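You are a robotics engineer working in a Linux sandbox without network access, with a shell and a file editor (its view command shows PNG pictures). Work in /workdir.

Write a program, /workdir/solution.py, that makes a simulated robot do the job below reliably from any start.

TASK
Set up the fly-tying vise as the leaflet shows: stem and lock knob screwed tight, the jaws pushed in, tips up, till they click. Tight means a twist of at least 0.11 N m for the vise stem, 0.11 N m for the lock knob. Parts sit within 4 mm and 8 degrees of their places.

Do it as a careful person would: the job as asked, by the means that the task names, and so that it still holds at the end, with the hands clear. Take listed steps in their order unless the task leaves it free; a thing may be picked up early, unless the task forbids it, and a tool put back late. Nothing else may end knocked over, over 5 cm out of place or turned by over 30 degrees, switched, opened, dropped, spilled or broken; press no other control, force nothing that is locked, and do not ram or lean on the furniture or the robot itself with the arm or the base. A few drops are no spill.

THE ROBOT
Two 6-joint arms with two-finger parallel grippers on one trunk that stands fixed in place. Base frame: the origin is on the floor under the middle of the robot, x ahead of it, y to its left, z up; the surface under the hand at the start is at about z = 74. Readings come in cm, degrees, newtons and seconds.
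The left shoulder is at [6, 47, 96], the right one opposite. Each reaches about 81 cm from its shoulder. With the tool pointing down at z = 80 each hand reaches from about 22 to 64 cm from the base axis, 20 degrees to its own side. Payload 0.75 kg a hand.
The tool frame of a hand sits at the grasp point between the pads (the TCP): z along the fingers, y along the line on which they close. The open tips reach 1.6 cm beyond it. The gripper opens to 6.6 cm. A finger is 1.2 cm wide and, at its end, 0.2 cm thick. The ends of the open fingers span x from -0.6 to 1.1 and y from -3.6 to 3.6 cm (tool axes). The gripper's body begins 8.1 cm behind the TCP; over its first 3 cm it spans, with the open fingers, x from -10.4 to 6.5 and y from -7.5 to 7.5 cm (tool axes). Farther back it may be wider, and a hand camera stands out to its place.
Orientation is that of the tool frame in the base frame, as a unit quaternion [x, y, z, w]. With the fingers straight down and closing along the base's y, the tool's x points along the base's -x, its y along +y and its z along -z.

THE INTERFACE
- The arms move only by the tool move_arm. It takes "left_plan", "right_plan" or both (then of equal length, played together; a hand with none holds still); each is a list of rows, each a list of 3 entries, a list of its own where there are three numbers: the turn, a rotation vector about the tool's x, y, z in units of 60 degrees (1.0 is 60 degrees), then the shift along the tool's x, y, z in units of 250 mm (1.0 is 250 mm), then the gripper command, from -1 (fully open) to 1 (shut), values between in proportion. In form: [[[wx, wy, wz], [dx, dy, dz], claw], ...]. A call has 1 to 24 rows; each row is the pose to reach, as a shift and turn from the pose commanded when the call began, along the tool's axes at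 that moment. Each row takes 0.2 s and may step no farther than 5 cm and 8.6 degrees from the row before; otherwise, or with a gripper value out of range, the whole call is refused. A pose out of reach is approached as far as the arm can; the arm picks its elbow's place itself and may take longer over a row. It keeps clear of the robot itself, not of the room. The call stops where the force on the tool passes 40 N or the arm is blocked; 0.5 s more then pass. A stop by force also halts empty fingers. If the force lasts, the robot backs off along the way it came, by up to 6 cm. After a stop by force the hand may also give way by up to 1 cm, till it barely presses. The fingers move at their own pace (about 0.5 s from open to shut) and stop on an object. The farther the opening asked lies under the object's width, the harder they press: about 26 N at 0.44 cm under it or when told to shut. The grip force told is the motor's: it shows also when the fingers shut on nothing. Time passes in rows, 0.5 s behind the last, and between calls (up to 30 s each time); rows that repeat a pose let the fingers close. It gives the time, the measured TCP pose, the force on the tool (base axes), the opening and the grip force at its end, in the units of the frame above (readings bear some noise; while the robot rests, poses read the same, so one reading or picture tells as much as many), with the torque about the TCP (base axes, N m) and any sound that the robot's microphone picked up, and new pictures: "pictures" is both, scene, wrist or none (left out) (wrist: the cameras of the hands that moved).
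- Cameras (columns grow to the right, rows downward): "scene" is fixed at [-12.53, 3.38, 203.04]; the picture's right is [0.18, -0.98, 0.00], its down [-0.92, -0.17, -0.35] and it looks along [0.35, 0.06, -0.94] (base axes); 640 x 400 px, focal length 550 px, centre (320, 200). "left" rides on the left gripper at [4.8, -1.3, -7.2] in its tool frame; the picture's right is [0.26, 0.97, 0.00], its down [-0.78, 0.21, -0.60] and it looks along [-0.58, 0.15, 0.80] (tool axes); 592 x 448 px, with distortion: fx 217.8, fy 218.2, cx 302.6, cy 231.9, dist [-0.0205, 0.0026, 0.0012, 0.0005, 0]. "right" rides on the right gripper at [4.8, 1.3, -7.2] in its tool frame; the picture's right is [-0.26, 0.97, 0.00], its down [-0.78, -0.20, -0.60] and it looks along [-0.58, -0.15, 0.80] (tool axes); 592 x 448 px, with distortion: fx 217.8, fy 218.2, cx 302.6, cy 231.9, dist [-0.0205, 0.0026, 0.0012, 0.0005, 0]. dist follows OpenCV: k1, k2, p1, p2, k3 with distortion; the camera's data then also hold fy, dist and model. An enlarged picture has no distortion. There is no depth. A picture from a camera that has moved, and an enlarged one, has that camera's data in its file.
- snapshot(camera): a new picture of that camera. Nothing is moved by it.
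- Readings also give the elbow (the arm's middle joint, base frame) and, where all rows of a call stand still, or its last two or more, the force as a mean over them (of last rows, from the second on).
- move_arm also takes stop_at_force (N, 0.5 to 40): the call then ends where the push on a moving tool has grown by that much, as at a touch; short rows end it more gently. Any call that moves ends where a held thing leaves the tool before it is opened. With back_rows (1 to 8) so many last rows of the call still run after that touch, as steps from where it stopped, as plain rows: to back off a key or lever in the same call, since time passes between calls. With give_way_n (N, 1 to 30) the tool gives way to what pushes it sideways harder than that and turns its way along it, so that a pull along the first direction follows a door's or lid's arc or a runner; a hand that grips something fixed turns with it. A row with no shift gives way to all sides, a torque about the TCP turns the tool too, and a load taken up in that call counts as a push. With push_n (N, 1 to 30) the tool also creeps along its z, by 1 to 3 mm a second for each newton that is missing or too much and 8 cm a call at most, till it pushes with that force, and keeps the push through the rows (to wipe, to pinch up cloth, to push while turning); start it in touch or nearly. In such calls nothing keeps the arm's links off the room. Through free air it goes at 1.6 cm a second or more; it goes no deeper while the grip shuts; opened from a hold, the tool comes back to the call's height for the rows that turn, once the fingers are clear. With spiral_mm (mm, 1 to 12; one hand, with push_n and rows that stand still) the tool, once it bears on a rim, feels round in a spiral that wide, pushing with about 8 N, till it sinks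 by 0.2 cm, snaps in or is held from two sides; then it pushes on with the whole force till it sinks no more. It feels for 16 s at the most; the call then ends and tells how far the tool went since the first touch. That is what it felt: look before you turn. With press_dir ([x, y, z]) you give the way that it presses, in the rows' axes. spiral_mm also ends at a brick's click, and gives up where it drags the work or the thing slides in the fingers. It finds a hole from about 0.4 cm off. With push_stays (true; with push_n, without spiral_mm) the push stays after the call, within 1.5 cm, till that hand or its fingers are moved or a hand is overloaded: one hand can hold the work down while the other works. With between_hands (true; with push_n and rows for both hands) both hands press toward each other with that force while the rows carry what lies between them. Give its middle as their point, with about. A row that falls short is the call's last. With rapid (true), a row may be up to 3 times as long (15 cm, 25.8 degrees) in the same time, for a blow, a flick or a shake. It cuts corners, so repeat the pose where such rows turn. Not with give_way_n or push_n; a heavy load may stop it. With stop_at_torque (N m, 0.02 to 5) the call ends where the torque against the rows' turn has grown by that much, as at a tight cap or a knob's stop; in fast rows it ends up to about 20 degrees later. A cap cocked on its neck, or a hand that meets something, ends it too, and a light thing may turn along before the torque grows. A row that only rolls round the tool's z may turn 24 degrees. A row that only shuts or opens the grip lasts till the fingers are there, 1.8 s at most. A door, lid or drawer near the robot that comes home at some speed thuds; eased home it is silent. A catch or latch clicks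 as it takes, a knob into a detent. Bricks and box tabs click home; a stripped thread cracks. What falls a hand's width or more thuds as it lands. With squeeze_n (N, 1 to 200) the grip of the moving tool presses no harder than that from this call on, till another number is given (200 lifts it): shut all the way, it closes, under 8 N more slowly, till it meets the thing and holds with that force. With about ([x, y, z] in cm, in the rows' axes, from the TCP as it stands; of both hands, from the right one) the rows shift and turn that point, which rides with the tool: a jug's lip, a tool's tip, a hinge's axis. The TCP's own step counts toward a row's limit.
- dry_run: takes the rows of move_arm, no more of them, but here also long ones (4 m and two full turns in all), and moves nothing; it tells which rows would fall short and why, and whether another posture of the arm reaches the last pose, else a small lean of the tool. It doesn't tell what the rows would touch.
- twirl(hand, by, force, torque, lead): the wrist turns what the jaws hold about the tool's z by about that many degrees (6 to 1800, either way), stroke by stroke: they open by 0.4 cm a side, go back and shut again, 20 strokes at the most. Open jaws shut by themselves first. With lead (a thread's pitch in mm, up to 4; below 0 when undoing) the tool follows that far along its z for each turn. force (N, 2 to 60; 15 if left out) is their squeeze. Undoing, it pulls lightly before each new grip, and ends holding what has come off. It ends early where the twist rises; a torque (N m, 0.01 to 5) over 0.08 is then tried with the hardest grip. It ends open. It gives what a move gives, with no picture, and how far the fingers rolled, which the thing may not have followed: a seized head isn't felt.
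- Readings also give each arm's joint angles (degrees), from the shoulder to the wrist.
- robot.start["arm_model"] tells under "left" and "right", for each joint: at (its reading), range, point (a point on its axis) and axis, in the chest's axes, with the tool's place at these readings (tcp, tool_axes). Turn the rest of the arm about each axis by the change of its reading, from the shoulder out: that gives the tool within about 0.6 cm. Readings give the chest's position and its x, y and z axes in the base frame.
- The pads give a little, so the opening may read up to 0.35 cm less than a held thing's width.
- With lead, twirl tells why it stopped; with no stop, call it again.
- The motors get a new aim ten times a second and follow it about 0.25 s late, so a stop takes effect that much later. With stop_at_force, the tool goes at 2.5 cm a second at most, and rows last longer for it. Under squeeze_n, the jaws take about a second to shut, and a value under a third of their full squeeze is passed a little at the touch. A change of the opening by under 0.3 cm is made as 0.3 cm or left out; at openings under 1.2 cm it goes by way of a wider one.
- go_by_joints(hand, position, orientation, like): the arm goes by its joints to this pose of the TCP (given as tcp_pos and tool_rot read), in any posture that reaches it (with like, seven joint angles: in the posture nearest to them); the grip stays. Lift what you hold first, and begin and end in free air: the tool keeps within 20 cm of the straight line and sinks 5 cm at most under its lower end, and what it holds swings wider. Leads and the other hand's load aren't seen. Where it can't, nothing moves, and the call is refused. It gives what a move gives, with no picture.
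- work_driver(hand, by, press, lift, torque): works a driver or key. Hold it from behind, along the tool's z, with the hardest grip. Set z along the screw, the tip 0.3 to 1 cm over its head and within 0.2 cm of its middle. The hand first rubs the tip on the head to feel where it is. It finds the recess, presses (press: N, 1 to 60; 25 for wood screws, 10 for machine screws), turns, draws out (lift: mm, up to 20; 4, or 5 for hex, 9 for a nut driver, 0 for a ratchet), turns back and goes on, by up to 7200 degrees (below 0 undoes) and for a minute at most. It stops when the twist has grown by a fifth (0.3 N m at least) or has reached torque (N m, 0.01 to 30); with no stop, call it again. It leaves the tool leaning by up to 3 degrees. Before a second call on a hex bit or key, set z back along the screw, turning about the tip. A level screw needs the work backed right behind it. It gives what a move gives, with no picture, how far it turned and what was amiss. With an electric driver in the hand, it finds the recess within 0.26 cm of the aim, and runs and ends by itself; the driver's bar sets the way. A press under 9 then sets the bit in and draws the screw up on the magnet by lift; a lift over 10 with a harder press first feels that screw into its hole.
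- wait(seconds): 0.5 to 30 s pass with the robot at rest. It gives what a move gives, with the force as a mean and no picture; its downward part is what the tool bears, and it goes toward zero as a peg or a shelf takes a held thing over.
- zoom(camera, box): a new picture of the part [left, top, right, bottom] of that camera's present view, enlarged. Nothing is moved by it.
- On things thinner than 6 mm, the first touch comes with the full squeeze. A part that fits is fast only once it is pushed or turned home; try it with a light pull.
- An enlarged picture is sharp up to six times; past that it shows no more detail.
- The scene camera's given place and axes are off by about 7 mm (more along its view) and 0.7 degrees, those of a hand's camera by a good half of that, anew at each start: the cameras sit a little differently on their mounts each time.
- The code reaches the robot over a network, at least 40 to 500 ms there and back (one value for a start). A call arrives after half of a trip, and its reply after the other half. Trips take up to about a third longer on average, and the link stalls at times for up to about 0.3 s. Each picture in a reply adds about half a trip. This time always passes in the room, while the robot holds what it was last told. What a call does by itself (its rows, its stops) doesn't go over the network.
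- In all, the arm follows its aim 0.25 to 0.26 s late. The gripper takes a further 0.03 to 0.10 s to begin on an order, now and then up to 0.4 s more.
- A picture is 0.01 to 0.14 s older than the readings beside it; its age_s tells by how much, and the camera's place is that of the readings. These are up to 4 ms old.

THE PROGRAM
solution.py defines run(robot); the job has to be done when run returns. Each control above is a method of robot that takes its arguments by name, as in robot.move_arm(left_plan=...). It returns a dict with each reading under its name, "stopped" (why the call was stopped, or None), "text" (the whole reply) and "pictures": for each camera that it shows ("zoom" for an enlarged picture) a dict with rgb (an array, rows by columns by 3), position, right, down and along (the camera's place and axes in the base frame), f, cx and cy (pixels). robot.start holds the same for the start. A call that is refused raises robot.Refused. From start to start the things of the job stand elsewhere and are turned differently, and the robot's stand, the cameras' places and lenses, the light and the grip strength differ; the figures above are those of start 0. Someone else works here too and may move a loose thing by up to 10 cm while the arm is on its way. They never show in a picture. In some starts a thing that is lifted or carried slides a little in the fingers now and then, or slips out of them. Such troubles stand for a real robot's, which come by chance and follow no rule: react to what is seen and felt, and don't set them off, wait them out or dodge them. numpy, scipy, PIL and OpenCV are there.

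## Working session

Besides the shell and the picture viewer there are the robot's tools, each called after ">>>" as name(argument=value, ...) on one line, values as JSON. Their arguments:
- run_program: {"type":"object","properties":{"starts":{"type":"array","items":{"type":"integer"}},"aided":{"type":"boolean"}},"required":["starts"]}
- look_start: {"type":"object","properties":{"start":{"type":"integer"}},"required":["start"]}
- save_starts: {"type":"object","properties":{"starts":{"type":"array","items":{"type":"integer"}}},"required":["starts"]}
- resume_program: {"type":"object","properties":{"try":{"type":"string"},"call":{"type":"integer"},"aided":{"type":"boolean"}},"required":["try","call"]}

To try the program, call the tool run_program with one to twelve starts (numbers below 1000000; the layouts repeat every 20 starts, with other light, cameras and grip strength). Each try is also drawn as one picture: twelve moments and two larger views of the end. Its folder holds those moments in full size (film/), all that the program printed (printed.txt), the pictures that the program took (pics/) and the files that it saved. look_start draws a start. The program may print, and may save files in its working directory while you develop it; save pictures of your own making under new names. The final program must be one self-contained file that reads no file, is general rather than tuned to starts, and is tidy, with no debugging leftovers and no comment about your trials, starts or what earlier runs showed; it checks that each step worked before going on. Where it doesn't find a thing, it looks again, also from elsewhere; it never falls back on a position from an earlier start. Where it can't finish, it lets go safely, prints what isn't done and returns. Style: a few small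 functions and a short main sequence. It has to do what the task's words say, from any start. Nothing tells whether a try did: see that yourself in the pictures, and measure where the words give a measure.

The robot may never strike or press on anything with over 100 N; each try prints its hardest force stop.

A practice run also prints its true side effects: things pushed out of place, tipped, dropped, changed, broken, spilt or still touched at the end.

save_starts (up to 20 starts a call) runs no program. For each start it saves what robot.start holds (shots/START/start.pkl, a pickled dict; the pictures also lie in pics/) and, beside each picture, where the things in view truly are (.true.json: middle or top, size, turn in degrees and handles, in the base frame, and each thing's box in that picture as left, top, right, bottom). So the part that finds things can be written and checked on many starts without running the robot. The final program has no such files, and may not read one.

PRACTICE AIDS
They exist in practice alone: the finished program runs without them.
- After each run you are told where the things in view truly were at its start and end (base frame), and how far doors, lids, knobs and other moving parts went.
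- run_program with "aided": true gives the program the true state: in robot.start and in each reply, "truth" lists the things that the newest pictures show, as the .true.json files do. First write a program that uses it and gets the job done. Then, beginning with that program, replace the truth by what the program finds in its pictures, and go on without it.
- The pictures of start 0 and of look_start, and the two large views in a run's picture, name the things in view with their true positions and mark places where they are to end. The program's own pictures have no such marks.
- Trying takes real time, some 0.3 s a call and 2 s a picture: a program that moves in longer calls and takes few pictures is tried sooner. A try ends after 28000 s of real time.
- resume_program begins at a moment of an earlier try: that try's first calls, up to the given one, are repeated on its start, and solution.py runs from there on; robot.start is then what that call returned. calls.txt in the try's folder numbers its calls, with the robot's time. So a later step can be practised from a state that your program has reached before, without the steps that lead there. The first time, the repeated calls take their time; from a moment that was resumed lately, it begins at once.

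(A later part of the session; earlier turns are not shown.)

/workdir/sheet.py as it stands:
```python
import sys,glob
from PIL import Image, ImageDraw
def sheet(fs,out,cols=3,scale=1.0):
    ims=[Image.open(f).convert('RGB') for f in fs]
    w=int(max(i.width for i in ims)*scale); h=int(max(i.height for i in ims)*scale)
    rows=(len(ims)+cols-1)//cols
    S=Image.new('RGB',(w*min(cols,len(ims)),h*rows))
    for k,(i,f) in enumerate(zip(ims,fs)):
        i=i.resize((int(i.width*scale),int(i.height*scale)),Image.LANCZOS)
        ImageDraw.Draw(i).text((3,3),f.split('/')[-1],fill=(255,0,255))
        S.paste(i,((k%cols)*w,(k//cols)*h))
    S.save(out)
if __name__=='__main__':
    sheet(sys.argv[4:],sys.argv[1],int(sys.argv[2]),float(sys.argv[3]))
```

>>> run_program(starts=[200,201,202,203,204,205,206,207,208,209,210,211])

```text
start 200: the program ran to its end; ended at 831 s after 521 calls; force stops 0; side effects: none; picture: runs/047_start200/film.png
truly, at the start (base frame, cm): vise pedestal middle [41.8, 15.5, 75.4], turned 6.0 degrees; clippings dish middle [31.7, 41.0, 75.8], turned -59.0 degrees; spacer sleeve middle [45.4, 0.2, 74.9], turned 92.0 degrees; bobbin cradle middle [43.2, 32.6, 76.5], turned -161.0 degrees; rotary head middle [30.9, -1.3, 75.9], turned 76.0 degrees; vise stem middle [38.0, -9.5, 83.8], turned -90.0 degrees; lock knob middle [37.5, -19.4, 74.7], turned 163.0 degrees; vise jaws middle [38.2, 42.2, 77.2], turned 98.0 degrees; leaflet middle [62.1, 16.3, 87.3], turned -88.0 degrees; vise stem board middle [34.0, -4.5, 75.0], turned -90.0 degrees; vise jaws board middle [32.8, 39.6, 74.9], turned -59.0 degrees
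truly, at the end (base frame, cm): vise pedestal middle [42.0, 16.1, 75.4], turned 10.0 degrees; clippings dish middle [42.3, 15.9, 79.6], turned 14.0 degrees; spacer sleeve middle [45.9, 16.8, 83.9], turned -144.0 degrees; bobbin cradle middle [41.2, 20.7, 89.3], turned -40.0 degrees; rotary head middle [46.4, 18.1, 91.4], turned 176.0 degrees; vise stem middle [45.9, 16.8, 84.6], turned -94.0 degrees; lock knob middle [45.9, 16.8, 93.3], turned 84.0 degrees; vise jaws middle [39.7, 17.2, 92.0], turned 112.0 degrees; vise jaws board middle [32.8, 39.6, 74.9], turned -59.0 degrees
TROUBLE the knob is not where it was
wall 1213 cpu 145

start 201: the program ran to its end; ended at 932 s after 502 calls; force stops 0; side effects: none; picture: runs/047_start201/film.png
truly, at the start (base frame, cm): vise pedestal middle [40.5, 14.0, 75.4], turned -98.0 degrees; clippings dish middle [37.4, 36.7, 75.8], turned 117.0 degrees; spacer sleeve middle [34.5, 0.9, 77.2], turned -72.0 degrees; bobbin cradle middle [52.6, 26.3, 76.1], turned 100.0 degrees; rotary head middle [37.0, -6.9, 75.9], turned 77.0 degrees; vise stem middle [44.5, -14.8, 83.8], turned -88.0 degrees; lock knob middle [45.1, -1.4, 75.5], turned -99.0 degrees; vise jaws middle [44.2, 41.6, 77.2], turned 77.0 degrees; vise jaws board middle [38.1, 41.6, 74.9], turned -84.0 degrees; leaflet middle [66.6, 13.6, 87.3], turned -90.0 degrees; vise stem board middle [40.3, -9.9, 75.0], turned -88.0 degrees
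truly, at the end (base frame, cm): vise pedestal middle [40.4, 13.9, 75.4], turned -99.0 degrees; clippings dish middle [40.4, 13.6, 79.6], turned -99.0 degrees; spacer sleeve middle [39.8, 9.9, 83.9], turned -172.0 degrees; bobbin cradle middle [45.0, 13.2, 89.3], turned -148.0 degrees; rotary head middle [41.1, 9.4, 91.4], turned 75.0 degrees; vise stem middle [39.8, 9.9, 84.6], turned -98.0 degrees; lock knob middle [39.8, 10.0, 93.3], turned 136.0 degrees; vise jaws middle [40.7, 16.1, 92.0], turned 151.0 degrees; vise jaws board middle [38.2, 41.6, 74.9], turned -84.0 degrees
wall 1276 cpu 160

start 202: the program ran to its end; ended at 934 s after 485 calls; force stops 0; side effects: none; picture: runs/047_start202/film.png
truly, at the start (base frame, cm): vise pedestal middle [43.8, 4.7, 75.4], turned 170.0 degrees; clippings dish middle [36.1, 31.4, 75.8], turned -68.0 degrees; spacer sleeve middle [50.4, -8.6, 75.3], turned -78.0 degrees; bobbin cradle middle [31.1, 27.6, 77.2], turned -68.0 degrees; rotary head middle [36.4, -12.3, 75.9], turned 82.0 degrees; vise stem middle [44.8, -19.2, 83.8], turned -81.0 degrees; lock knob middle [42.1, -10.3, 75.5], turned -179.0 degrees; vise jaws middle [42.7, 31.6, 77.2], turned 103.0 degrees; vise stem board middle [40.0, -14.9, 75.0], turned -81.0 degrees; vise jaws board middle [36.9, 29.9, 74.9], turned -68.0 degrees; leaflet middle [67.1, 5.9, 87.3], turned -95.0 degrees
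truly, at the end (base frame, cm): vise pedestal middle [43.7, 4.6, 75.4], turned 170.0 degrees; clippings dish middle [43.4, 4.9, 79.6], turned 173.0 degrees; spacer sleeve middle [39.8, 5.4, 83.9], turned -160.0 degrees; bobbin cradle middle [42.9, 0.1, 89.3], turned 121.0 degrees; rotary head middle [39.2, 4.0, 91.4], turned -40.0 degrees; vise stem middle [39.7, 5.3, 84.6], turned -95.0 degrees; lock knob middle [39.7, 5.3, 93.3], turned 129.0 degrees; vise jaws middle [56.3, 15.7, 74.8], turned -168.0 degrees; vise jaws board middle [36.9, 29.9, 74.9], turned -68.0 degrees
TROUBLE the left arm was stopped: stopped in row 7 (left hand): the held thing left the tool; the commanded pose is now the measured one
TROUBLE there is no way to take the jaws
TROUBLE there is no way to take the jaws
TROUBLE the left arm was stopped: stopped in row 4 (left hand): the held thing left the tool; the commanded pose is now the measured one
TROUBLE there is no way to take the jaws
TROUBLE there is no way to take the jaws
TROUBLE there is no way to take the jaws
TROUBLE there is no way to take the jaws
TROUBLE there is no way to take the jaws
Stopped: there is no way to take the jaws. Not done: jaws, knob.
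wall 1302 cpu 246

start 203: the program ran to its end; ended at 1194 s after 572 calls; force stops 0; side effects: none; picture: runs/047_start203/film.png
truly, at the start (base frame, cm): vise pedestal middle [43.1, 12.0, 75.4], turned 69.0 degrees; clippings dish middle [38.7, 38.4, 75.8], turned -82.0 degrees; spacer sleeve middle [42.5, 1.3, 75.7], turned 6.0 degrees; bobbin cradle middle [46.1, 26.3, 76.5], turned 179.0 degrees; rotary head middle [35.2, -7.8, 75.9], turned 79.0 degrees; vise stem middle [42.4, -15.8, 83.8], turned -89.0 degrees; lock knob middle [33.5, -17.0, 75.5], turned -89.0 degrees; vise jaws middle [45.2, 36.9, 77.2], turned 74.0 degrees; vise stem board middle [38.4, -10.9, 75.0], turned -89.0 degrees; vise jaws board middle [39.2, 36.7, 74.9], turned -82.0 degrees; leaflet middle [66.8, 18.8, 87.3], turned -94.0 degrees
truly, at the end (base frame, cm): vise pedestal middle [44.0, 11.1, 75.4], turned 58.0 degrees; clippings dish middle [45.1, 10.9, 79.6], turned 73.0 degrees; spacer sleeve middle [46.1, 14.5, 83.9], turned -156.0 degrees; bobbin cradle middle [44.3, 20.3, 89.4], turned -72.0 degrees; rotary head middle [45.0, 15.3, 91.4], turned -135.0 degrees; vise stem middle [46.2, 14.5, 84.6], turned -108.0 degrees; lock knob middle [46.2, 14.5, 93.3], turned 177.0 degrees; vise jaws middle [33.9, -4.9, 75.6], turned -126.0 degrees; vise jaws board middle [39.4, 36.7, 74.9], turned -82.0 degrees
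TROUBLE there is no free way for the right arm
TROUBLE there is no free way for the right arm
TROUBLE there is no free way for the right arm
TROUBLE there is no free way for the right arm
TROUBLE there is no free way for the right arm
TROUBLE there is no free way for the right arm
TROUBLE there is no free way for the right arm
TROUBLE there is no free way for the right arm
TROUBLE the jaws has rolled away
Stopped: the jaws has rolled away. Not done: jaws, knob.
wall 1625 cpu 321

start 204: the program ran to its end; ended at 1146 s after 558 calls; force stops 0; side effects: none; picture: runs/047_start204/film.png
truly, at the start (base frame, cm): vise pedestal middle [40.6, 4.7, 75.4], turned 167.0 degrees; clippings dish middle [42.6, 31.1, 75.8], turned -61.0 degrees; spacer sleeve middle [32.1, -6.3, 74.9], turned -92.0 degrees; bobbin cradle middle [38.2, 26.7, 77.2], turned -61.0 degrees; rotary head middle [40.9, -11.3, 75.9], turned 76.0 degrees; vise stem middle [48.0, -19.5, 83.8], turned -90.0 degrees; lock knob middle [39.0, -24.6, 75.0], turned 75.0 degrees; vise jaws middle [49.1, 32.0, 77.2], turned 110.0 degrees; vise jaws board middle [43.6, 29.6, 74.9], turned -61.0 degrees; vise stem board middle [44.0, -14.5, 75.0], turned -90.0 degrees; leaflet middle [71.0, 0.0, 87.3], turned -89.0 degrees
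truly, at the end (base frame, cm): vise pedestal middle [40.6, 4.6, 75.4], turned 167.0 degrees; clippings dish middle [40.3, 4.5, 79.6], turned 166.0 degrees; spacer sleeve middle [36.7, 5.4, 83.9], turned -173.0 degrees; bobbin cradle middle [39.6, 0.1, 89.3], turned 119.0 degrees; rotary head middle [36.1, 4.2, 91.4], turned -19.0 degrees; vise stem middle [36.7, 5.4, 84.6], turned -100.0 degrees; lock knob middle [36.7, 5.4, 93.3], turned 37.0 degrees; vise jaws middle [42.8, 4.3, 92.0], turned -93.0 degrees; vise jaws board middle [43.6, 29.7, 74.9], turned -61.0 degrees
TROUBLE the dish has not stayed where it was laid
TROUBLE the sleeve is not where it was
TROUBLE the right arm was stopped: stopped in row 3 (right hand): the held thing left the tool; the commanded pose is now the measured one
TROUBLE the left arm was stopped: stopped in row 4 (left hand): the held thing left the tool; the commanded pose is now the measured one
wall 1429 cpu 198

start 205: the program ran to its end; ended at 676 s after 393 calls; force stops 0; side effects: vise stem on the floor; picture: runs/047_start205/film.png
truly, at the start (base frame, cm): vise pedestal middle [45.2, 12.2, 75.4], turned -1.0 degrees; clippings dish middle [44.3, 41.1, 75.8], turned -80.0 degrees; spacer sleeve middle [51.3, -1.2, 78.0], turned -99.0 degrees; bobbin cradle middle [38.7, 38.4, 77.2], turned -80.0 degrees; rotary head middle [40.9, -6.3, 75.9], turned 71.0 degrees; vise stem middle [48.0, -14.5, 83.8], turned -90.0 degrees; lock knob middle [41.1, -19.5, 74.9], turned 84.0 degrees; vise jaws middle [50.9, 39.9, 77.2], turned 91.0 degrees; vise stem board middle [44.0, -9.5, 75.0], turned -90.0 degrees; leaflet middle [68.1, 4.5, 87.3], turned -92.0 degrees; vise jaws board middle [44.8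, 39.4, 74.9], turned -80.0 degrees
truly, at the end (base frame, cm): vise pedestal middle [49.8, 20.5, 75.4], turned 3.0 degrees; clippings dish middle [44.3, 41.1, 75.8], turned -80.0 degrees; spacer sleeve middle [51.2, -1.0, 78.0], turned -100.0 degrees; bobbin cradle middle [38.7, 38.4, 77.2], turned -80.0 degrees; rotary head middle [40.7, -6.1, 75.9], turned 81.0 degrees; lock knob middle [41.1, -19.4, 74.9], turned 84.0 degrees; vise jaws middle [50.9, 39.9, 77.2], turned 91.0 degrees; vise jaws board middle [44.8, 39.4, 74.9], turned -80.0 degrees
TROUBLE the grip on the pedestal missed
TROUBLE the stem and the pedestal are not both seen
TROUBLE the stem has rolled away
TROUBLE there is no free way for the right arm
TROUBLE the stem has rolled away
TROUBLE not found: stem
TROUBLE not found: stem
TROUBLE not found: stem
TROUBLE not found: stem
Stopped: not found: stem. Not done: stem, dish, sleeve, cradle, head, knob, jaws.
wall 1041 cpu 209

start 206: the program ran to its end; ended at 846 s after 475 calls; force stops 0; side effects: none; picture: runs/047_start206/film.png
truly, at the start (base frame, cm): vise pedestal middle [37.7, 10.6, 75.4], turned -14.0 degrees; clippings dish middle [38.5, 37.8, 75.8], turned -104.0 degrees; spacer sleeve middle [42.3, -7.4, 78.0], turned 61.0 degrees; bobbin cradle middle [32.3, 37.6, 77.2], turned -104.0 degrees; rotary head middle [35.9, -11.3, 75.9], turned 75.0 degrees; vise stem middle [43.0, -19.5, 83.8], turned -90.0 degrees; lock knob middle [36.6, -21.1, 75.5], turned 7.0 degrees; vise jaws middle [44.0, 34.0, 77.2], turned 67.0 degrees; vise stem board middle [39.0, -14.5, 75.0], turned -90.0 degrees; leaflet middle [63.3, 4.3, 87.3], turned -90.0 degrees; vise jaws board middle [38.3, 36.0, 74.9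], turned -104.0 degrees
truly, at the end (base frame, cm): vise pedestal middle [37.9, 10.7, 75.4], turned -12.0 degrees; clippings dish middle [38.1, 10.6, 79.6], turned -10.0 degrees; spacer sleeve middle [41.8, 9.9, 83.9], turned 31.0 degrees; bobbin cradle middle [38.9, 15.3, 89.3], turned -62.0 degrees; rotary head middle [42.4, 11.2, 91.4], turned 157.0 degrees; vise stem middle [41.8, 9.9, 84.6], turned -101.0 degrees; lock knob middle [41.8, 9.9, 93.3], turned -76.0 degrees; vise jaws middle [35.7, 11.2, 92.0], turned -104.0 degrees; vise jaws board middle [38.3, 36.0, 74.9], turned -104.0 degrees; vise stem board middle [39.0, -14.5, 75.0], turned -90.0 degrees
wall 1171 cpu 127

start 207: the program ran to its end; ended at 881 s after 549 calls; force stops 0; side effects: none; picture: runs/047_start207/film.png
truly, at the start (base frame, cm): vise pedestal middle [40.4, 18.3, 75.4], turned -11.0 degrees; clippings dish middle [31.6, 43.1, 75.8], turned 31.0 degrees; spacer sleeve middle [34.5, -8.6, 78.0], turned -75.0 degrees; bobbin cradle middle [36.2, 34.1, 76.9], turned 175.0 degrees; rotary head middle [36.5, -1.3, 75.9], turned 78.0 degrees; vise stem middle [43.4, -9.7, 83.8], turned -92.0 degrees; lock knob middle [35.6, -14.9, 75.2], turned 175.0 degrees; vise jaws middle [42.9, 41.3, 77.2], turned 75.0 degrees; vise stem board middle [39.6, -4.6, 75.0], turned -92.0 degrees; leaflet middle [64.6, 15.3, 87.3], turned -81.0 degrees; vise jaws board middle [37.0, 42.4, 74.9], turned -94.0 degrees
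truly, at the end (base frame, cm): vise pedestal middle [40.4, 18.4, 75.4], turned -10.0 degrees; clippings dish middle [40.6, 18.4, 79.6], turned -11.0 degrees; spacer sleeve middle [44.3, 17.6, 83.9], turned -88.0 degrees; bobbin cradle middle [41.3, 23.0, 89.3], turned -61.0 degrees; rotary head middle [44.9, 18.9, 91.4], turned 162.0 degrees; vise stem middle [44.3, 17.6, 84.6], turned -104.0 degrees; lock knob middle [44.3, 17.6, 93.3], turned -13.0 degrees; vise jaws middle [38.2, 18.9, 92.0], turned -114.0 degrees; vise jaws board middle [37.0, 42.4, 74.9], turned -94.0 degrees
TROUBLE the grip on the dish missed
wall 1283 cpu 160

start 208: the program ran to its end; ended at 824 s after 520 calls; force stops 0; side effects: none; picture: runs/047_start208/film.png
truly, at the start (base frame, cm): vise pedestal middle [38.9, 6.0, 75.4], turned -148.0 degrees; clippings dish middle [36.4, 32.7, 75.8], turned -76.0 degrees; spacer sleeve middle [44.7, -10.3, 78.0], turned -94.0 degrees; bobbin cradle middle [31.0, 29.5, 77.2], turned -76.0 degrees; rotary head middle [36.9, -11.6, 75.9], turned 69.0 degrees; vise stem middle [43.4, -20.2, 83.8], turned -94.0 degrees; lock knob middle [29.8, -6.1, 74.7], turned -168.0 degrees; vise jaws middle [43.0, 31.9, 77.2], turned 95.0 degrees; vise stem board middle [39.8, -14.9, 75.0], turned -94.0 degrees; vise jaws board middle [37.0, 31.0, 74.9], turned -76.0 degrees; leaflet middle [64.8, 3.2, 87.3], turned -96.0 degrees
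truly, at the end (base frame, cm): vise pedestal middle [38.8, 6.0, 75.4], turned -148.0 degrees; clippings dish middle [38.7, 5.7, 79.6], turned -151.0 degrees; spacer sleeve middle [35.5, 3.9, 83.9], turned -161.0 degrees; bobbin cradle middle [41.3, 2.1, 89.3], turned 163.0 degrees; rotary head middle [35.9, 2.6, 91.4], turned 32.0 degrees; vise stem middle [35.5, 3.9, 84.6], turned 34.0 degrees; lock knob middle [35.5, 3.9, 93.3], turned 97.0 degrees; vise jaws middle [40.5, 7.4, 92.0], turned 123.0 degrees; vise jaws board middle [37.0, 31.0, 74.9], turned -76.0 degrees; vise stem board middle [39.8, -15.0, 75.0], turned -94.0 degrees
wall 1224 cpu 147

start 209: the program ran to its end; ended at 853 s after 505 calls; force stops 0; side effects: none; picture: runs/047_start209/film.png
truly, at the start (base frame, cm): vise pedestal middle [52.3, 16.7, 75.4], turned -74.0 degrees; clippings dish middle [39.1, 46.8, 75.8], turned -75.0 degrees; spacer sleeve middle [36.3, -6.1, 78.0], turned 104.0 degrees; bobbin cradle middle [50.2, 33.0, 76.1], turned -165.0 degrees; rotary head middle [41.0, -5.1, 75.9], turned 101.0 degrees; vise stem middle [50.0, -11.1, 83.8], turned -75.0 degrees; lock knob middle [42.4, -12.9, 75.5], turned 92.0 degrees; vise jaws middle [45.7, 46.1, 77.2], turned 87.0 degrees; vise stem board middle [44.8, -7.3, 75.0], turned -75.0 degrees; vise jaws board middle [39.7, 45.1, 74.9], turned -75.0 degrees; leaflet middle [71.8, 16.1, 87.3], turned -90.0 degrees
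truly, at the end (base frame, cm): vise pedestal middle [49.6, 18.7, 75.4], turned -85.0 degrees; clippings dish middle [49.9, 18.4, 79.6], turned -89.0 degrees; spacer sleeve middle [50.0, 14.7, 83.9], turned 171.0 degrees; bobbin cradle middle [54.2, 19.2, 89.3], turned -133.0 degrees; rotary head middle [51.4, 14.5, 91.4], turned 90.0 degrees; vise stem middle [50.0, 14.7, 84.6], turned -83.0 degrees; lock knob middle [50.0, 14.7, 93.3], turned 25.0 degrees; vise jaws middle [49.4, 20.9, 92.0], turned 175.0 degrees; vise jaws board middle [39.8, 45.1, 74.9], turned -75.0 degrees
TROUBLE the right arm was stopped: stopped in row 5 (right hand): the held thing left the tool; the commanded pose is now the measured one
wall 1183 cpu 138

start 210: the program ran to its end; ended at 982 s after 534 calls; force stops 0; side effects: none; picture: runs/047_start210/film.png
truly, at the start (base frame, cm): vise pedestal middle [49.7, 12.7, 75.4], turned -14.0 degrees; clippings dish middle [36.4, 36.1, 75.8], turned -108.0 degrees; spacer sleeve middle [50.8, -3.7, 78.0], turned -38.0 degrees; bobbin cradle middle [36.9, 27.5, 76.9], turned 0.0 degrees; rotary head middle [40.9, -6.3, 75.9], turned 74.0 degrees; vise stem middle [48.0, -14.5, 83.8], turned -90.0 degrees; lock knob middle [36.4, -15.4, 75.5], turned -55.0 degrees; vise jaws middle [42.9, 35.3, 77.2], turned 56.0 degrees; vise stem board middle [44.0, -9.5, 75.0], turned -90.0 degrees; vise jaws board middle [36.9, 36.3, 74.9], turned -94.0 degrees
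truly, at the end (base frame, cm): vise pedestal middle [46.1, 15.6, 75.4], turned -13.0 degrees; clippings dish middle [46.3, 15.4, 79.6], turned -11.0 degrees; spacer sleeve middle [50.0, 14.7, 83.9], turned -85.0 degrees; bobbin cradle middle [47.1, 20.1, 89.3], turned -62.0 degrees; rotary head middle [50.5, 16.0, 91.4], turned 167.0 degrees; vise stem middle [50.0, 14.7, 84.6], turned -8.0 degrees; lock knob middle [50.0, 14.7, 93.3], turned -112.0 degrees; vise jaws middle [43.8, 15.5, 92.0], turned -103.0 degrees; vise jaws board middle [36.9, 36.3, 74.9], turned -94.0 degrees
wall 1277 cpu 151

start 211: the program ran to its end; ended at 1037 s after 518 calls; force stops 0; side effects: none; picture: runs/047_start211/film.png
truly, at the start (base frame, cm): vise pedestal middle [42.4, 6.3, 75.4], turned 36.0 degrees; clippings dish middle [45.9, 35.7, 75.8], turned -107.0 degrees; spacer sleeve middle [51.8, -7.7, 78.0], turned -108.0 degrees; bobbin cradle middle [39.7, 35.9, 77.2], turned -107.0 degrees; rotary head middle [40.9, -11.3, 75.9], turned 71.0 degrees; vise stem middle [48.0, -19.5, 83.8], turned -90.0 degrees; lock knob middle [42.9, -18.6, 75.5], turned 57.0 degrees; vise jaws middle [51.2, 31.7, 77.2], turned 64.0 degrees; vise stem board middle [44.0, -14.5, 75.0], turned -90.0 degrees; vise jaws board middle [45.6, 34.0, 74.9], turned -107.0 degrees; leaflet middle [72.2, 1.8, 87.3], turned -92.0 degrees
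truly, at the end (base frame, cm): vise pedestal middle [41.9, 6.8, 75.4], turned 40.0 degrees; clippings dish middle [42.1, 7.0, 79.6], turned 40.0 degrees; spacer sleeve middle [45.0, 9.3, 83.9], turned -159.0 degrees; bobbin cradle middle [39.0, 10.4, 89.3], turned -10.0 degrees; rotary head middle [44.4, 10.6, 91.4], turned -137.0 degrees; vise stem middle [45.0, 9.4, 84.6], turned -141.0 degrees; lock knob middle [45.0, 9.3, 93.3], turned -76.0 degrees; vise jaws middle [40.2, 5.4, 92.0], turned 138.0 degrees; vise jaws board middle [45.6, 34.0, 74.9], turned -107.0 degrees
wall 1308 cpu 142
```

```bash
cd /workdir; echo == 203; grep -v "look \|CHECKPOINT\| turn \|guide\| lay \|discover" runs/047_start203/log.txt | sed -n '/tight knob/,$p' | cut -c1-210 | head -50; echo; grep -h "route" runs/047_start*/log.txt | wc -l;  grep "route" runs/047_start20[0124-9]/log.txt runs/047_start21*/log.txt | cut -c15-130 | head -20
```

```text
== 203
[405 802s] tight knob False {'knob'} [  0.    -0.    18.64   0.05   0.16 -33.49] 
[405 802s] plan jaws left 0.85 [3.47 0.   1.08] tilt -12
[413 818s] grip jaws 1.54 [-3.58  0.01  0.11]
[424 840s] backed jaws [ 2.89 -0.35 -0.24  1.9  -1.04  1.83] [ 4.1 -2.8 -1.6]
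[427 846s] peck jaws [ 2.01  0.32  0.01 -0.32 -0.49 -0.76] sunk -0.01 trim [0. 0. 0.] [2.0, -5.9, -1.6] 
[430 851s] peck jaws [ 1.01 -0.01  0.01 -0.86  0.4   0.4 ] sunk 0.99 trim [0. 0. 0.] [-2.2, -0.3, -0.2] 
[433 856s] slide [ 0.34 -0.02  0.02 -0.14  0.34 -0.56] [ 2.3 -5.  -3. ] 
[433 856s] steady right [ 1.   -0.57  5.7 ] tilt 90
[434 860s] route right -0.26 [  0. -14.  10.   0.   0.   0.] [13.62 -5.75  0.7   5.79 14.48 -0.61]
[435 870s] route right -0.26 [  0. -14.  10.   0.   0.   0.] [0. 0. 0. 0. 0. 0.]
[435 870s] TROUBLE there is no free way for the right arm
[444 888s] plan jaws left 0.91 [3.86 0.   1.17] tilt 12
[452 906s] grip jaws 1.54 [4.04 0.03 0.11]
[452 906s] steady right [ 1.   -0.57  5.7 ] tilt 90
[453 908s] route right -0.21 [  0. -14.  10.   0.   0.   0.] [0. 0. 0. 0. 0. 0.]
[453 908s] route right -0.21 [  0. -14.  10.   0.   0.   0.] [0. 0. 0. 0. 0. 0.]
[453 908s] TROUBLE there is no free way for the right arm
[461 927s] plan jaws left 0.99 [3.47 0.   1.08] tilt -12
[469 946s] grip jaws 1.54 [-3.67 -0.01  0.15]
[469 946s] steady right [ 1.   -0.57  5.7 ] tilt 90
[470 947s] route right -0.22 [0. 0. 0. 0. 0. 0.] [  1.79   0.93 -16.17  -0.45  15.4    0.58]
[470 947s] route right -0.22 [0. 0. 0. 0. 0. 0.] [  1.79   0.93 -16.17  -0.45  15.4    0.58]
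[470 947s] TROUBLE there is no free way for the right arm
[478 968s] plan jaws left 0.92 [3.86 0.   1.17] tilt 12
[486 985s] grip jaws 1.52 [ 3.94 -0.05 -0.01]
[486 985s] steady right [ 1.   -0.57  5.7 ] tilt 90
[487 987s] route right -0.23 [  0. -14.  10.   0.   0.   0.] [0. 0. 0. 0. 0. 0.]
[487 987s] route right -0.23 [  0. -14.  10.   0.   0.   0.] [0. 0. 0. 0. 0. 0.]
[487 987s] TROUBLE there is no free way for the right arm
[495 1006s] plan jaws left 0.98 [3.47 0.   1.08] tilt -12
[503 1025s] grip jaws 1.54 [-3.71  0.05  0.38]
[503 1025s] steady right [ 1.   -0.57  5.7 ] tilt 90
[504 1026s] route right -0.25 [0. 0. 0. 0. 0. 0.] [  1.75   0.57 -15.82  -0.43  15.39   0.56]
[504 1026s] route right -0.25 [0. 0. 0. 0. 0. 0.] [  1.75   0.57 -15.82  -0.43  15.39   0.56]
[504 1026s] TROUBLE there is no free way for the right arm
[512 1044s] plan jaws left 0.95 [3.86 0.   1.17] tilt 12
[520 1062s] grip jaws 1.52 [ 3.97 -0.05  0.17]
[520 1062s] steady right [ 1.   -0.57  5.7 ] tilt 90
[521 1064s] route right -0.19 [  0. -14.  10.   0.   0.   0.] [0. 0. 0. 0. 0. 0.]
[521 1064s] route right -0.19 [  0. -14.  10.   0.   0.   0.] [0. 0. 0. 0. 0. 0.]
[521 1064s] TROUBLE there is no free way for the right arm
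[529 1083s] plan jaws left 0.98 [3.47 0.   1.08] tilt -12
[537 1101s] grip jaws 1.54 [-3.65 -0.09  0.07]
[537 1101s] steady right [ 1.   -0.57  5.7 ] tilt 90
[538 1103s] route right -0.24 [0. 0. 0. 0. 0. 0.] [  1.59   0.61 -15.87  -0.38  15.38   0.46]
[538 1103s] route right -0.24 [0. 0. 0. 0. 0. 0.] [  1.59   0.61 -15.87  -0.38  15.38   0.46]
[538 1103s] TROUBLE there is no free way for the right arm
[546 1121s] plan jaws left 0.91 [3.86 0.   1.17] tilt 12
[554 1140s] grip jaws 1.52 [ 4.2  -0.03  0.22]
[557 1142s] slide [ 0.46  0.14 -0.36  0.86 -7.11 -3.03] [ 0.2 -5.4 -4.9] 

22
201/log.txt:[260 497s] route left 0.47 [  0. -12.   0.   0.   0.   0.] [0. 0. 0. 0. 0. 0.]
204/log.txt:[495 1009s] route right 1.07 [0. 0. 0. 0. 0. 0.] [0. 0. 0. 0. 0. 0.]
205/log.txt:[115 226s] route right -0.37 [0. 0. 0. 0. 0. 0.] [0. 0. 0. 0. 0. 0.]
205/log.txt:[115 226s] route right -0.37 [0. 0. 0. 0. 0. 0.] [0. 0. 0. 0. 0. 0.]
205/log.txt:[119 238s] route right 0.02 [  0. -14.  10.   0.   0.   0.] [0. 0. 0. 0. 0. 0.]
208/log.txt:[438 702s] route right 1.15 [  0. -30.  20.   0.   0.   0.] [0. 0. 0. 0. 0. 0.]
```

```bash
cd /workdir; echo == 205; grep -v "CHECKPOINT\| turn \|guide\| lay " runs/047_start205/log.txt | cut -c1-200 | head -60
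```

```text
== 205
[19 18s] discover pedestal [2.09, 2.04, 2.03, 0.48, 0.97, 0.94] ('table', array([ 50.2 ,  12.24,  74.02,   0.  ,  -0.  , 179.26])) {}
[19 18s] discover stem board [1.01, 0.81, -0.48, -0.51, -0.4, 0.06] ('table', array([ 44.6 ,  -9.09,  74.09,  -0.  ,  -0.  , -89.44])) {}
[19 18s] discover jaws board [1.34, -0.0, 0.02, 0.03, -0.05, -0.19] ('table', array([ 44.91,  39.94,  74.08,  -0.  ,   0.  , 100.74])) {}
[19 18s] discover leaflet [1.27, 1.25, 0.46, -0.1, 0.64, -0.14] ('table', array([58.89,  5.48, 74.08, -0.  , -0.  , -1.32])) {}
[19 18s] discover head [0.93, 0.24, 0.21, -0.38, 0.19, -0.15] ('table', array([40.18, -5.43, 74.72, -0.71,  0.09, 90.9 ])) {}
[19 18s] discover jaws [-0.08, -0.02, -0.09, 0.14, -0.01, 0.23] ('table', array([ 51.73,  36.04,  76.8 ,   0.49,   0.79, 100.91])) {}
[19 18s] discover dish [0.67, 1.26, 0.33, 0.21, -0.09, -0.12] ('table', array([ 45.23,  37.91,  74.72,   0.38,  -0.74, 100.82])) {}
[19 18s] discover cradle [0.0, 0.14, -0.11, 0.56, -0.22, -0.16] ('table', array([ 40.17,  32.76,  74.75,  -0.92,  -0.31, 100.48])) {}
[19 18s] discover sleeve [1.01, -0.14, -0.25, -0.75, -0.81, -0.86] ('table', array([52.  , -0.66, 74.33, -0.97,  0.99, -9.68])) {}
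[19 18s] discover knob [1.01, 0.31, -0.09, -0.08, 0.22, -0.19] ('table', array([ 42.02, -19.02,  74.13,  10.37,  -1.14,   2.42])) {}
[19 18s] discover stem [0.53, -0.36, -0.25, -0.04, -0.06, -0.49] ('table', array([ 48.95, -14.05,  74.85,   0.04,   0.35,   2.75])) {}
[24 58s] look left pedestal pedestal 0.16 0.15 |stem board 0.37 |sleeve -0.06 moved [ 0.08  0.07 -0.28 -0.37 -0.64 -0.04]
[26 60s] look left pedestal pedestal 1.16 1.13 0.07 |stem board 0.39 |sleeve -0.21 moved [ 2.23 -4.16  0.37  1.37 -0.2   0.18]
[28 63s] grip pedestal 0.0 [-0.41  0.06  3.29]
[28 63s] TROUBLE the grip on the pedestal missed
[40 80s] discover pedestal [0.1, 0.06, -0.06, -0.24, 0.14, -0.02] ('table', array([  54.53,   21.25,   73.96,   -0.  ,    0.  , -175.62])) {}
[40 80s] discover jaws [0.0, -0.18, -0.15, -0.07, -0.05, -0.09] ('table', array([ 22.63,  47.79,  74.72, -61.53, -80.19,  80.19])) {}
[40 80s] discover stem [0.27, 0.29, -0.42, -0.33, -0.25, 0.03, -0.24] ('table', array([ 49.  , -14.19,  74.89,  -0.01,  -0.25,   4.18])) {}
[42 88s] look right stem stem 0.26 0.27 moved [-0.29  0.13  0.1   1.22 -0.13  1.8 ]
[42 88s] square [(0.45, 2), (0.49, -43), (0.35, -1), (0.28, 0), (0.27, 1), (0.3, 2), (0.47, 32)] {}
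[42 88s] plan stem left 2.25 [-0.19  0.72  9.05] tilt 66
[46 97s] look left stem stem 0.27 0.27 |stem board -0.01 |knob 0.06 moved [ 0.19 -0.53  0.13  0.47  0.37 -0.39]
[46 97s] discover stem [0.15] ('table', array([ 49.05, -14.15,  75.01,   0.51,   0.02,   2.08])) {}
[48 100s] look left stem stem 0.28 0.30 |stem board 0.16 |knob -0.00 moved [-0.06 -0.02  0.03 -0.16 -0.01 -0.16]
[50 102s] grip stem 1.12 [8.05 0.   4.26]
[52 104s] look left stem stem 0.33 0.33 0.32 moved [-0.16  0.01 -0.01  0.06  0.31  0.18]
[54 108s] look left stem stem 0.33 0.31 |stem board 0.21 |head 0.31 |sleeve 0.07 |knob 0.35 moved [ 0.   -0.01  0.05  0.02 -0.25 -0.07]
[56 113s] look right stem stem 0.28 0.26 moved [ 0.34 -0.41  0.32  0.66  0.27 -0.53]
[56 113s] square [(0.45, 4), (0.4, -29), (0.4, -15), (0.29, 1), (0.24, 3), (0.29, 4), (0.43, 13)] {}
[58 116s] look right stem stem 0.29 0.26 |pedestal 0.59 0.66 0.65 |jaws board 0.35 |jaws 0.43 |dish 0.25 |cradle 0.18 moved [-0.85 -0.11  0.41  0.48 -1.14 -0.12]
[59 116s] look left stem stem 0.30 0.29 |stem board 0.32 |head 0.37 |sleeve -0.05 |knob 0.26 moved [ 0.01 -0.01 -0.05 -0.24  0.26 -0.2 ]
[59 116s] TROUBLE the stem and the pedestal are not both seen
[63 122s] look left stem stem 0.32 0.29 |stem board 0.25 |head 0.37 |sleeve -0.03 |knob 0.40 moved [ 0.   -0.    0.   -0.37 -0.02 -0.21]
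[63 122s] aside stem [ 32.99   3.99  73.95   0.     0.   -45.  ]
[66 146s] look left stem stem 0.23 0.22 |stem board 0.01 |head 0.34 |knob 0.27 moved [ 0.    0.    0.01 -0.22 -0.01 -0.11]
[70 152s] look left stem stem 0.85 0.84 0.83 |stem board 0.26 |head 0.36 |knob 0.19 moved [-0.11  0.08  0.12 -0.07 -0.12  0.1 ]
[70 152s] TROUBLE the stem has rolled away
[79 166s] discover jaws [0.0, 0.0, -0.05, -0.01, -0.15, 0.0] ('table', array([ 24.12,  49.19,  74.73, -69.29, -69.29,  69.29])) {}
[79 166s] discover stem [-0.21, -0.13, 0.03, 0.0, -0.22, -0.25, -0.34] ('table', array([ 21.21,  18.78,  74.86, -16.88,  90.44,  16.6 ])) {}
[100 193s] discover stem [0.19, 0.12, 0.1, 0.18, -0.35, -0.07, -1.07] ('table', array([ 21.06,  18.76,  75.26, -17.87,  90.86,  15.71])) {}
[103 207s] look left stem stem 0.80 0.65 0.66 moved [-0.11  0.03  0.04  0.01 -0.07  0.12]
[103 207s] square [(0.45, -45), (0.36, 20), (0.66, 18), (0.68, 14), (0.69, -45), (0.38, 24), (0.37, 24)] {}
[103 207s] plan stem left 2.11 [-0.38 -0.65  5.39] tilt 50
[106 215s] look left stem stem 0.39 0.44 0.44 moved [-0.36 -0.02  0.16 -0.3  -0.23  0.15]
[106 215s] discover stem [-0.03, -0.09, -0.13, -0.06] ('table', array([ 20.51,  18.91,  75.16, -15.94,  91.  ,  15.39])) {}
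[108 218s] look left stem stem 0.36 0.36 0.32 moved [-0.02  0.08  0.04 -0.26 -0.6   0.01]
[110 220s] grip stem 1.12 [ 3.56 -0.06  3.95]
[112 222s] look left stem stem 0.56 0.51 0.68 moved [ 0.  0.  0. -0. -0. -0.]
[114 226s] look left stem stem 0.33 0.31 |pedestal -0.17 |jaws board 0.35 |jaws 0.59 |dish 0.28 |cradle 0.31 moved [-0.2   0.04  0.21 -0.19 -2.11  0.28]
[115 226s] look right stem  moved [-0.26  0.42 -0.39 -0.28 -0.33 -0.18]
[115 226s] square [(0.45, 2), (1.0, -43), (1.0, -28), (1.0, -13), (1.0, 2), (1.0, 17), (1.0, 32)] {}
[115 226s] route right -0.37 [0. 0. 0. 0. 0. 0.] [0. 0. 0. 0. 0. 0.]
[115 226s] route right -0.37 [0. 0. 0. 0. 0. 0.] [0. 0. 0. 0. 0. 0.]
[115 226s] TROUBLE there is no free way for the right arm
[119 238s] look left stem stem 0.32 0.34 0.30 |pedestal -0.34 |jaws board 0.35 |jaws 0.52 |dish 0.29 |cradle 0.27 moved [ 0.01 -0.01  0.    0.07  0.   -0.01]
[119 238s] route right 0.02 [  0. -14.  10.   0.   0.   0.] [0. 0. 0. 0. 0. 0.]
[120 247s]    ! move_arm None ['right hand out of reach, approached as far as the arm can: row 19 (row 19: the arm would meet the other arm; short by 2.6 cm and 1.0 degrees)']
[121 248s]    ! move_arm None ['right hand out of reach, approached as far as the arm can: row 1 (row 1: the arm would meet the other arm; short by 2.8 cm and 1.0 degrees)']
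[122 248s]    ! move_arm None ['right hand out of reach, approached as far as the arm can: row 1 (row 1: the arm would meet the other arm; short by 2.7 cm and 1.0 degrees)']
[124 248s] discover stem [0.14, 0.09, 0.09, 0.1, 0.08] ('left', array([54.54, 20.78, 81.19,  0.23,  0.9 ,  2.  ])) {}
```

```bash
cd /workdir; sed -n '/\[554 1140s\] grip/,$p' runs/047_start203/log.txt | cut -c1-230; echo == 202;  grep -v "look \|CHECKPOINT\| turn \|guide\| lay " runs/047_start202/log.txt | sed -n '/tight knob/,$p' | cut -c1-210 | head -24; echo == 200;  grep "straddle\| turn \|tight\|hand yaw\|idle" runs/047_start200/log.txt | cut -c1-90 | awk 'NR<=22 || NR>36'; python3 sheet.py s1.jpg 3 0.6 runs/047_start205/L024*.jpg runs/047_start205/L026*.jpg $(ls runs/047_start203/L5[5-9]*.jpg | sed -n '3p;5p;7p;8p')
```

```text
[554 1140s] grip jaws 1.52 [ 4.2  -0.03  0.22]
[556 1142s] look left jaws jaws 0.21 0.13 |head 0.09 moved [-0.12  0.2   0.46 -0.33 -7.1   2.79]
[557 1142s] look right jaws  moved [-0.09  0.34 -0.46 -0.26 -0.42 -0.26]
[557 1142s] slide [ 0.46  0.14 -0.36  0.86 -7.11 -3.03] [ 0.2 -5.4 -4.9] 
[557 1142s] steady right [ 0.78 -0.45  5.7 ] tilt 90
[558 1145s] route right -0.20 [0. 0. 0. 0. 0. 0.] [0. 0. 0. 0. 0. 0.]
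[558 1145s] route right -0.20 [0. 0. 0. 0. 0. 0.] [0. 0. 0. 0. 0. 0.]
[558 1145s] TROUBLE there is no free way for the right arm
[562 1157s] look left jaws jaws 0.24 0.19 |pedestal -0.15 |stem board 0.23 |head 0.13 |dish 0.61 |cradle 0.36 |knob 0.36 moved [ 0.05 -0.13 -0.25  0.48  5.6  -2.4 ]
[562 1157s] aside jaws [ 32.97  -3.99  75.57  -0.    -0.   -90.01]
[565 1180s] look left jaws jaws 1.01 1.00 0.88 |stem board 0.04 moved [-0.   -0.    0.   -0.01  0.01 -0.01]
[569 1186s] look left jaws jaws 1.07 1.04 0.88 |stem board 0.40 moved [-0.1   0.13  0.04 -0.16 -0.21 -0.  ]
[569 1186s] TROUBLE the jaws has rolled away
[572 1194s] END 
== 202
[381 659s] tight knob False {'knob'} [  0.    -0.01  18.52   0.01   0.01 -24.5 ] 
[381 659s] plan jaws left 1.21 [3.47 0.   1.08] tilt -12
[389 672s] grip jaws 1.51 [-3.63 -0.05  0.03]
[392 677s]    stop at {'left': [35.5, 30.7, 0.0, 78.2, -10.5, 67.1, -69.5], 'right': [9.5, -26.0, 0.0, 110.8, 0.4, 84.5, 9.4]} {'left': [0.6, -0.2, 0.5], 'right': [0.0, 0.1, -0.7]}
[392 677s]    ! move_arm stopped in row 7 (left hand): the held thing left the tool; the commanded pose is now the measured one ['stopped in row 7 (left hand): the held thing left the tool; the commanded pose i
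[392 677s] TROUBLE the left arm was stopped: stopped in row 7 (left hand): the held thing left the tool; the commanded pose is now the measured one
[401 689s] discover jaws [0.41, -0.21, -0.03, -0.15, -0.06, -0.2, -0.14, -0.11, -0.13] ('table', array([53.  , 13.11, 74.58, 77.54, 50.21, 53.38])) {}
[401 689s] TROUBLE there is no way to take the jaws
[411 719s] discover jaws [-0.0, 0.38, -0.04, -0.01, -0.2, -0.21, -0.28, -0.32, -0.36] ('table', array([53.1 , 13.23, 74.69, 74.89, 49.64, 53.3 ])) {}
[411 719s] TROUBLE there is no way to take the jaws
[421 750s] discover jaws [0.26, 0.3, -0.41, -0.4, -0.2, -0.16, -0.28, -0.32, -0.36] ('table', array([53.  , 13.21, 74.94, 75.02, 50.42, 51.64])) {}
[421 750s] plan jaws left 4.63 [3.41 1.06 0.23] tilt 90
[430 769s] grip jaws 1.99 [-3.67 -0.42  0.13]
[433 774s]    stop at {'left': [37.8, 36.3, 0.0, 64.4, -16.0, 71.5, -71.7], 'right': [9.9, -26.1, 0.0, 110.1, 0.5, 84.5, 9.8]} {'left': [0.1, -0.4, -0.1], 'right': [1.1, -0.5, -0.4]}
[433 774s]    ! move_arm stopped in row 4 (left hand): the held thing left the tool; the commanded pose is now the measured one ['stopped in row 4 (left hand): the held thing left the tool; the commanded pose i
[433 774s] TROUBLE the left arm was stopped: stopped in row 4 (left hand): the held thing left the tool; the commanded pose is now the measured one
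[442 786s] discover jaws [0.11, 0.12, 0.13, -0.05, -0.19, -0.18, -0.32, -0.27, -0.3] ('table', array([ 57.34,  11.4 ,  74.86, -65.25, -80.77,  76.89])) {}
[442 786s] TROUBLE there is no way to take the jaws
[452 817s] discover jaws [0.22, 0.19, 0.2, -0.45, -0.08, -0.51, -0.25, -0.29, -0.34] ('table', array([ 57.33,  11.53,  75.13, -67.45, -81.77,  76.35])) {}
[452 817s] TROUBLE there is no way to take the jaws
[462 849s] discover pedestal [0.43, 0.29, 0.29, -0.14, 0.23, 0.39] ('table', array([ 39.28,   5.33,  74.01,  -0.  ,  -0.  , -10.22])) {}
[462 849s] discover jaws [0.23, 0.24, -0.04, 0.18, -0.1, 0.18, -0.28, -0.32, -0.37] ('table', array([ 57.22,  11.42,  75.05, -67.63, -81.97,  75.97])) {}
[462 849s] TROUBLE there is no way to take the jaws
[472 882s] discover jaws [0.28, 0.28, -0.05, -0.43, 0.23, -0.43, -0.27, -0.3, -0.36] ('table', array([ 57.31,  11.6 ,  74.82, -70.38, -81.75,  76.31])) {}
== 200
[81 138s] straddle [-0.04  0.04  0.02  0.05  0.35 -0.14] [ 0.04 -0.   -0.12 -0.08 -0.12 -2
[86 142s] idle 0.04
[89 145s] turn 45 twist 0.04 lag -1.2 gap 0.72 z 92.89 [45.11 15.97 92.96] [0.04] {} {}
[95 154s] turn 302 twist 0.05 lag -0.7 gap 0.75 z 92.63 [45.13 15.99 92.96] [0.01] {} {}
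[102 167s] turn 571 twist 0.09 lag -0.8 gap 0.75 z 92.97 [45.13 15.95 92.96] [0.1] {} {}
[108 178s] turn 841 twist 0.03 lag -0.5 gap 0.75 z 92.89 [45.11 15.99 92.96] [-0.07] {} {}
[114 188s] turn 1111 twist 0.06 lag -0.7 gap 0.75 z 92.83 [45.12 16.09 92.96] [0.04] {} {}
[120 199s] turn 1370 twist 0.08 lag -0.9 gap 0.75 z 92.67 [45.11 16.2  92.96] [-0.01] {} {
[127 209s] turn 1372 twist 0.09 lag -0.3 gap 0.72 z 92.98 [45.11 16.2  92.96] [0.1] {} {}
[128 209s] turn 1375 twist 0.05 lag -0.4 gap 0.72 z 92.97 [45.1  16.21 92.96] [0.11] {} {}
[129 210s] turn 1378 twist 0.03 lag -0.2 gap 0.72 z 92.98 [45.1  16.21 92.96] [0.1] {} {}
[130 211s] turn 1392 twist 0.02 lag -0.5 gap 0.72 z 92.97 [45.08 16.22 92.96] [0.1] {} {}
[131 212s] turn 1406 twist 0.02 lag -0.4 gap 0.72 z 92.96 [45.07 16.23 92.96] [0.1] {} {}
[132 213s] turn 1420 twist 0.02 lag -0.4 gap 0.72 z 92.96 [45.06 16.25 92.96] [0.09] {} {}
[133 214s] turn 1434 twist 0.06 lag -0.4 gap 0.72 z 92.95 [45.05 16.28 92.96] [0.09] {} {}
[134 214s] turn 1448 twist 0.13 lag -0.9 gap 0.72 z 92.96 [45.05 16.31 92.96] [0.08] {} {}
[135 215s] turn 1452 twist 0.21 lag -0.9 gap 0.72 z 92.96 [45.05 16.32 92.96] [0.07] {} {}
[136 216s] turn 1456 twist 0.22 lag -0.7 gap 0.72 z 92.95 [45.05 16.32 92.96] [0.07] {} {}
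[137 217s] hand yaw -12.5
[144 226s] tight stem False {'stem'} [ -0.02  -0.     1.8   -0.02   0.01 -13.09] 
[346 574s] straddle [ 0.02  0.04  0.08 -0.2   0.   -0.22] [ 0.05  0.03 -0.01 -0.19  0.66 -
[351 578s] idle 0.01
[411 675s] turn 2144 twist 0.01 lag -0.7 gap 2.25 z 95.05 [45.29 16.73 94.86] [0.06] {} {}
[412 676s] turn 2158 twist 0.05 lag -0.5 gap 2.25 z 95.04 [45.29 16.73 94.86] [0.06] {} {}
[413 677s] turn 2172 twist 0.05 lag -0.4 gap 2.25 z 95.04 [45.29 16.74 94.86] [0.04] {} {}
[414 678s] turn 2186 twist 0.04 lag -0.9 gap 2.22 z 95.04 [45.29 16.74 94.86] [0.04] {} {}
[415 679s] turn 2200 twist 0.05 lag -0.8 gap 2.22 z 95.04 [45.3  16.74 94.86] [0.07] {} {}
[416 680s] turn 2214 twist 0.07 lag -0.4 gap 2.22 z 95.04 [45.3  16.75 94.86] [0.06] {} {}
[417 680s] turn 2228 twist 0.14 lag -1.0 gap 2.22 z 95.03 [45.33 16.75 94.86] [0.1] {} {}
[418 681s] turn 2232 twist 0.16 lag -1.1 gap 2.22 z 95.04 [45.31 16.75 94.86] [0.06] {} {}
[419 682s] turn 2236 twist 0.24 lag -0.9 gap 2.22 z 95.05 [45.31 16.75 94.86] [0.05] {} {}
[420 683s] hand yaw 2.2
[426 692s] tight knob False {'knob'} [ 0.    0.01 18.53 -0.02  0.03  1.27] 
[494 790s] straddle [-0.03  0.06 -0.14 -0.06 -0.15 -0.14] [ 0.    0.   -0.6  -0.13 -0.13  
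[499 794s] idle 0.01
[505 800s] turn 2238 twist 0.21 lag -0.6 gap 2.28 z 94.84 [45.33 16.65 94.86] [-0.08] {} {
[506 800s] turn 2240 twist 0.17 lag -0.6 gap 2.28 z 94.84 [45.33 16.65 94.86] [-0.09] {} {
[507 801s] hand yaw -16.4
[513 810s] tight knob False {'knob'} [  0.01  -0.01  18.53  -0.     0.01 -16.66] 
```

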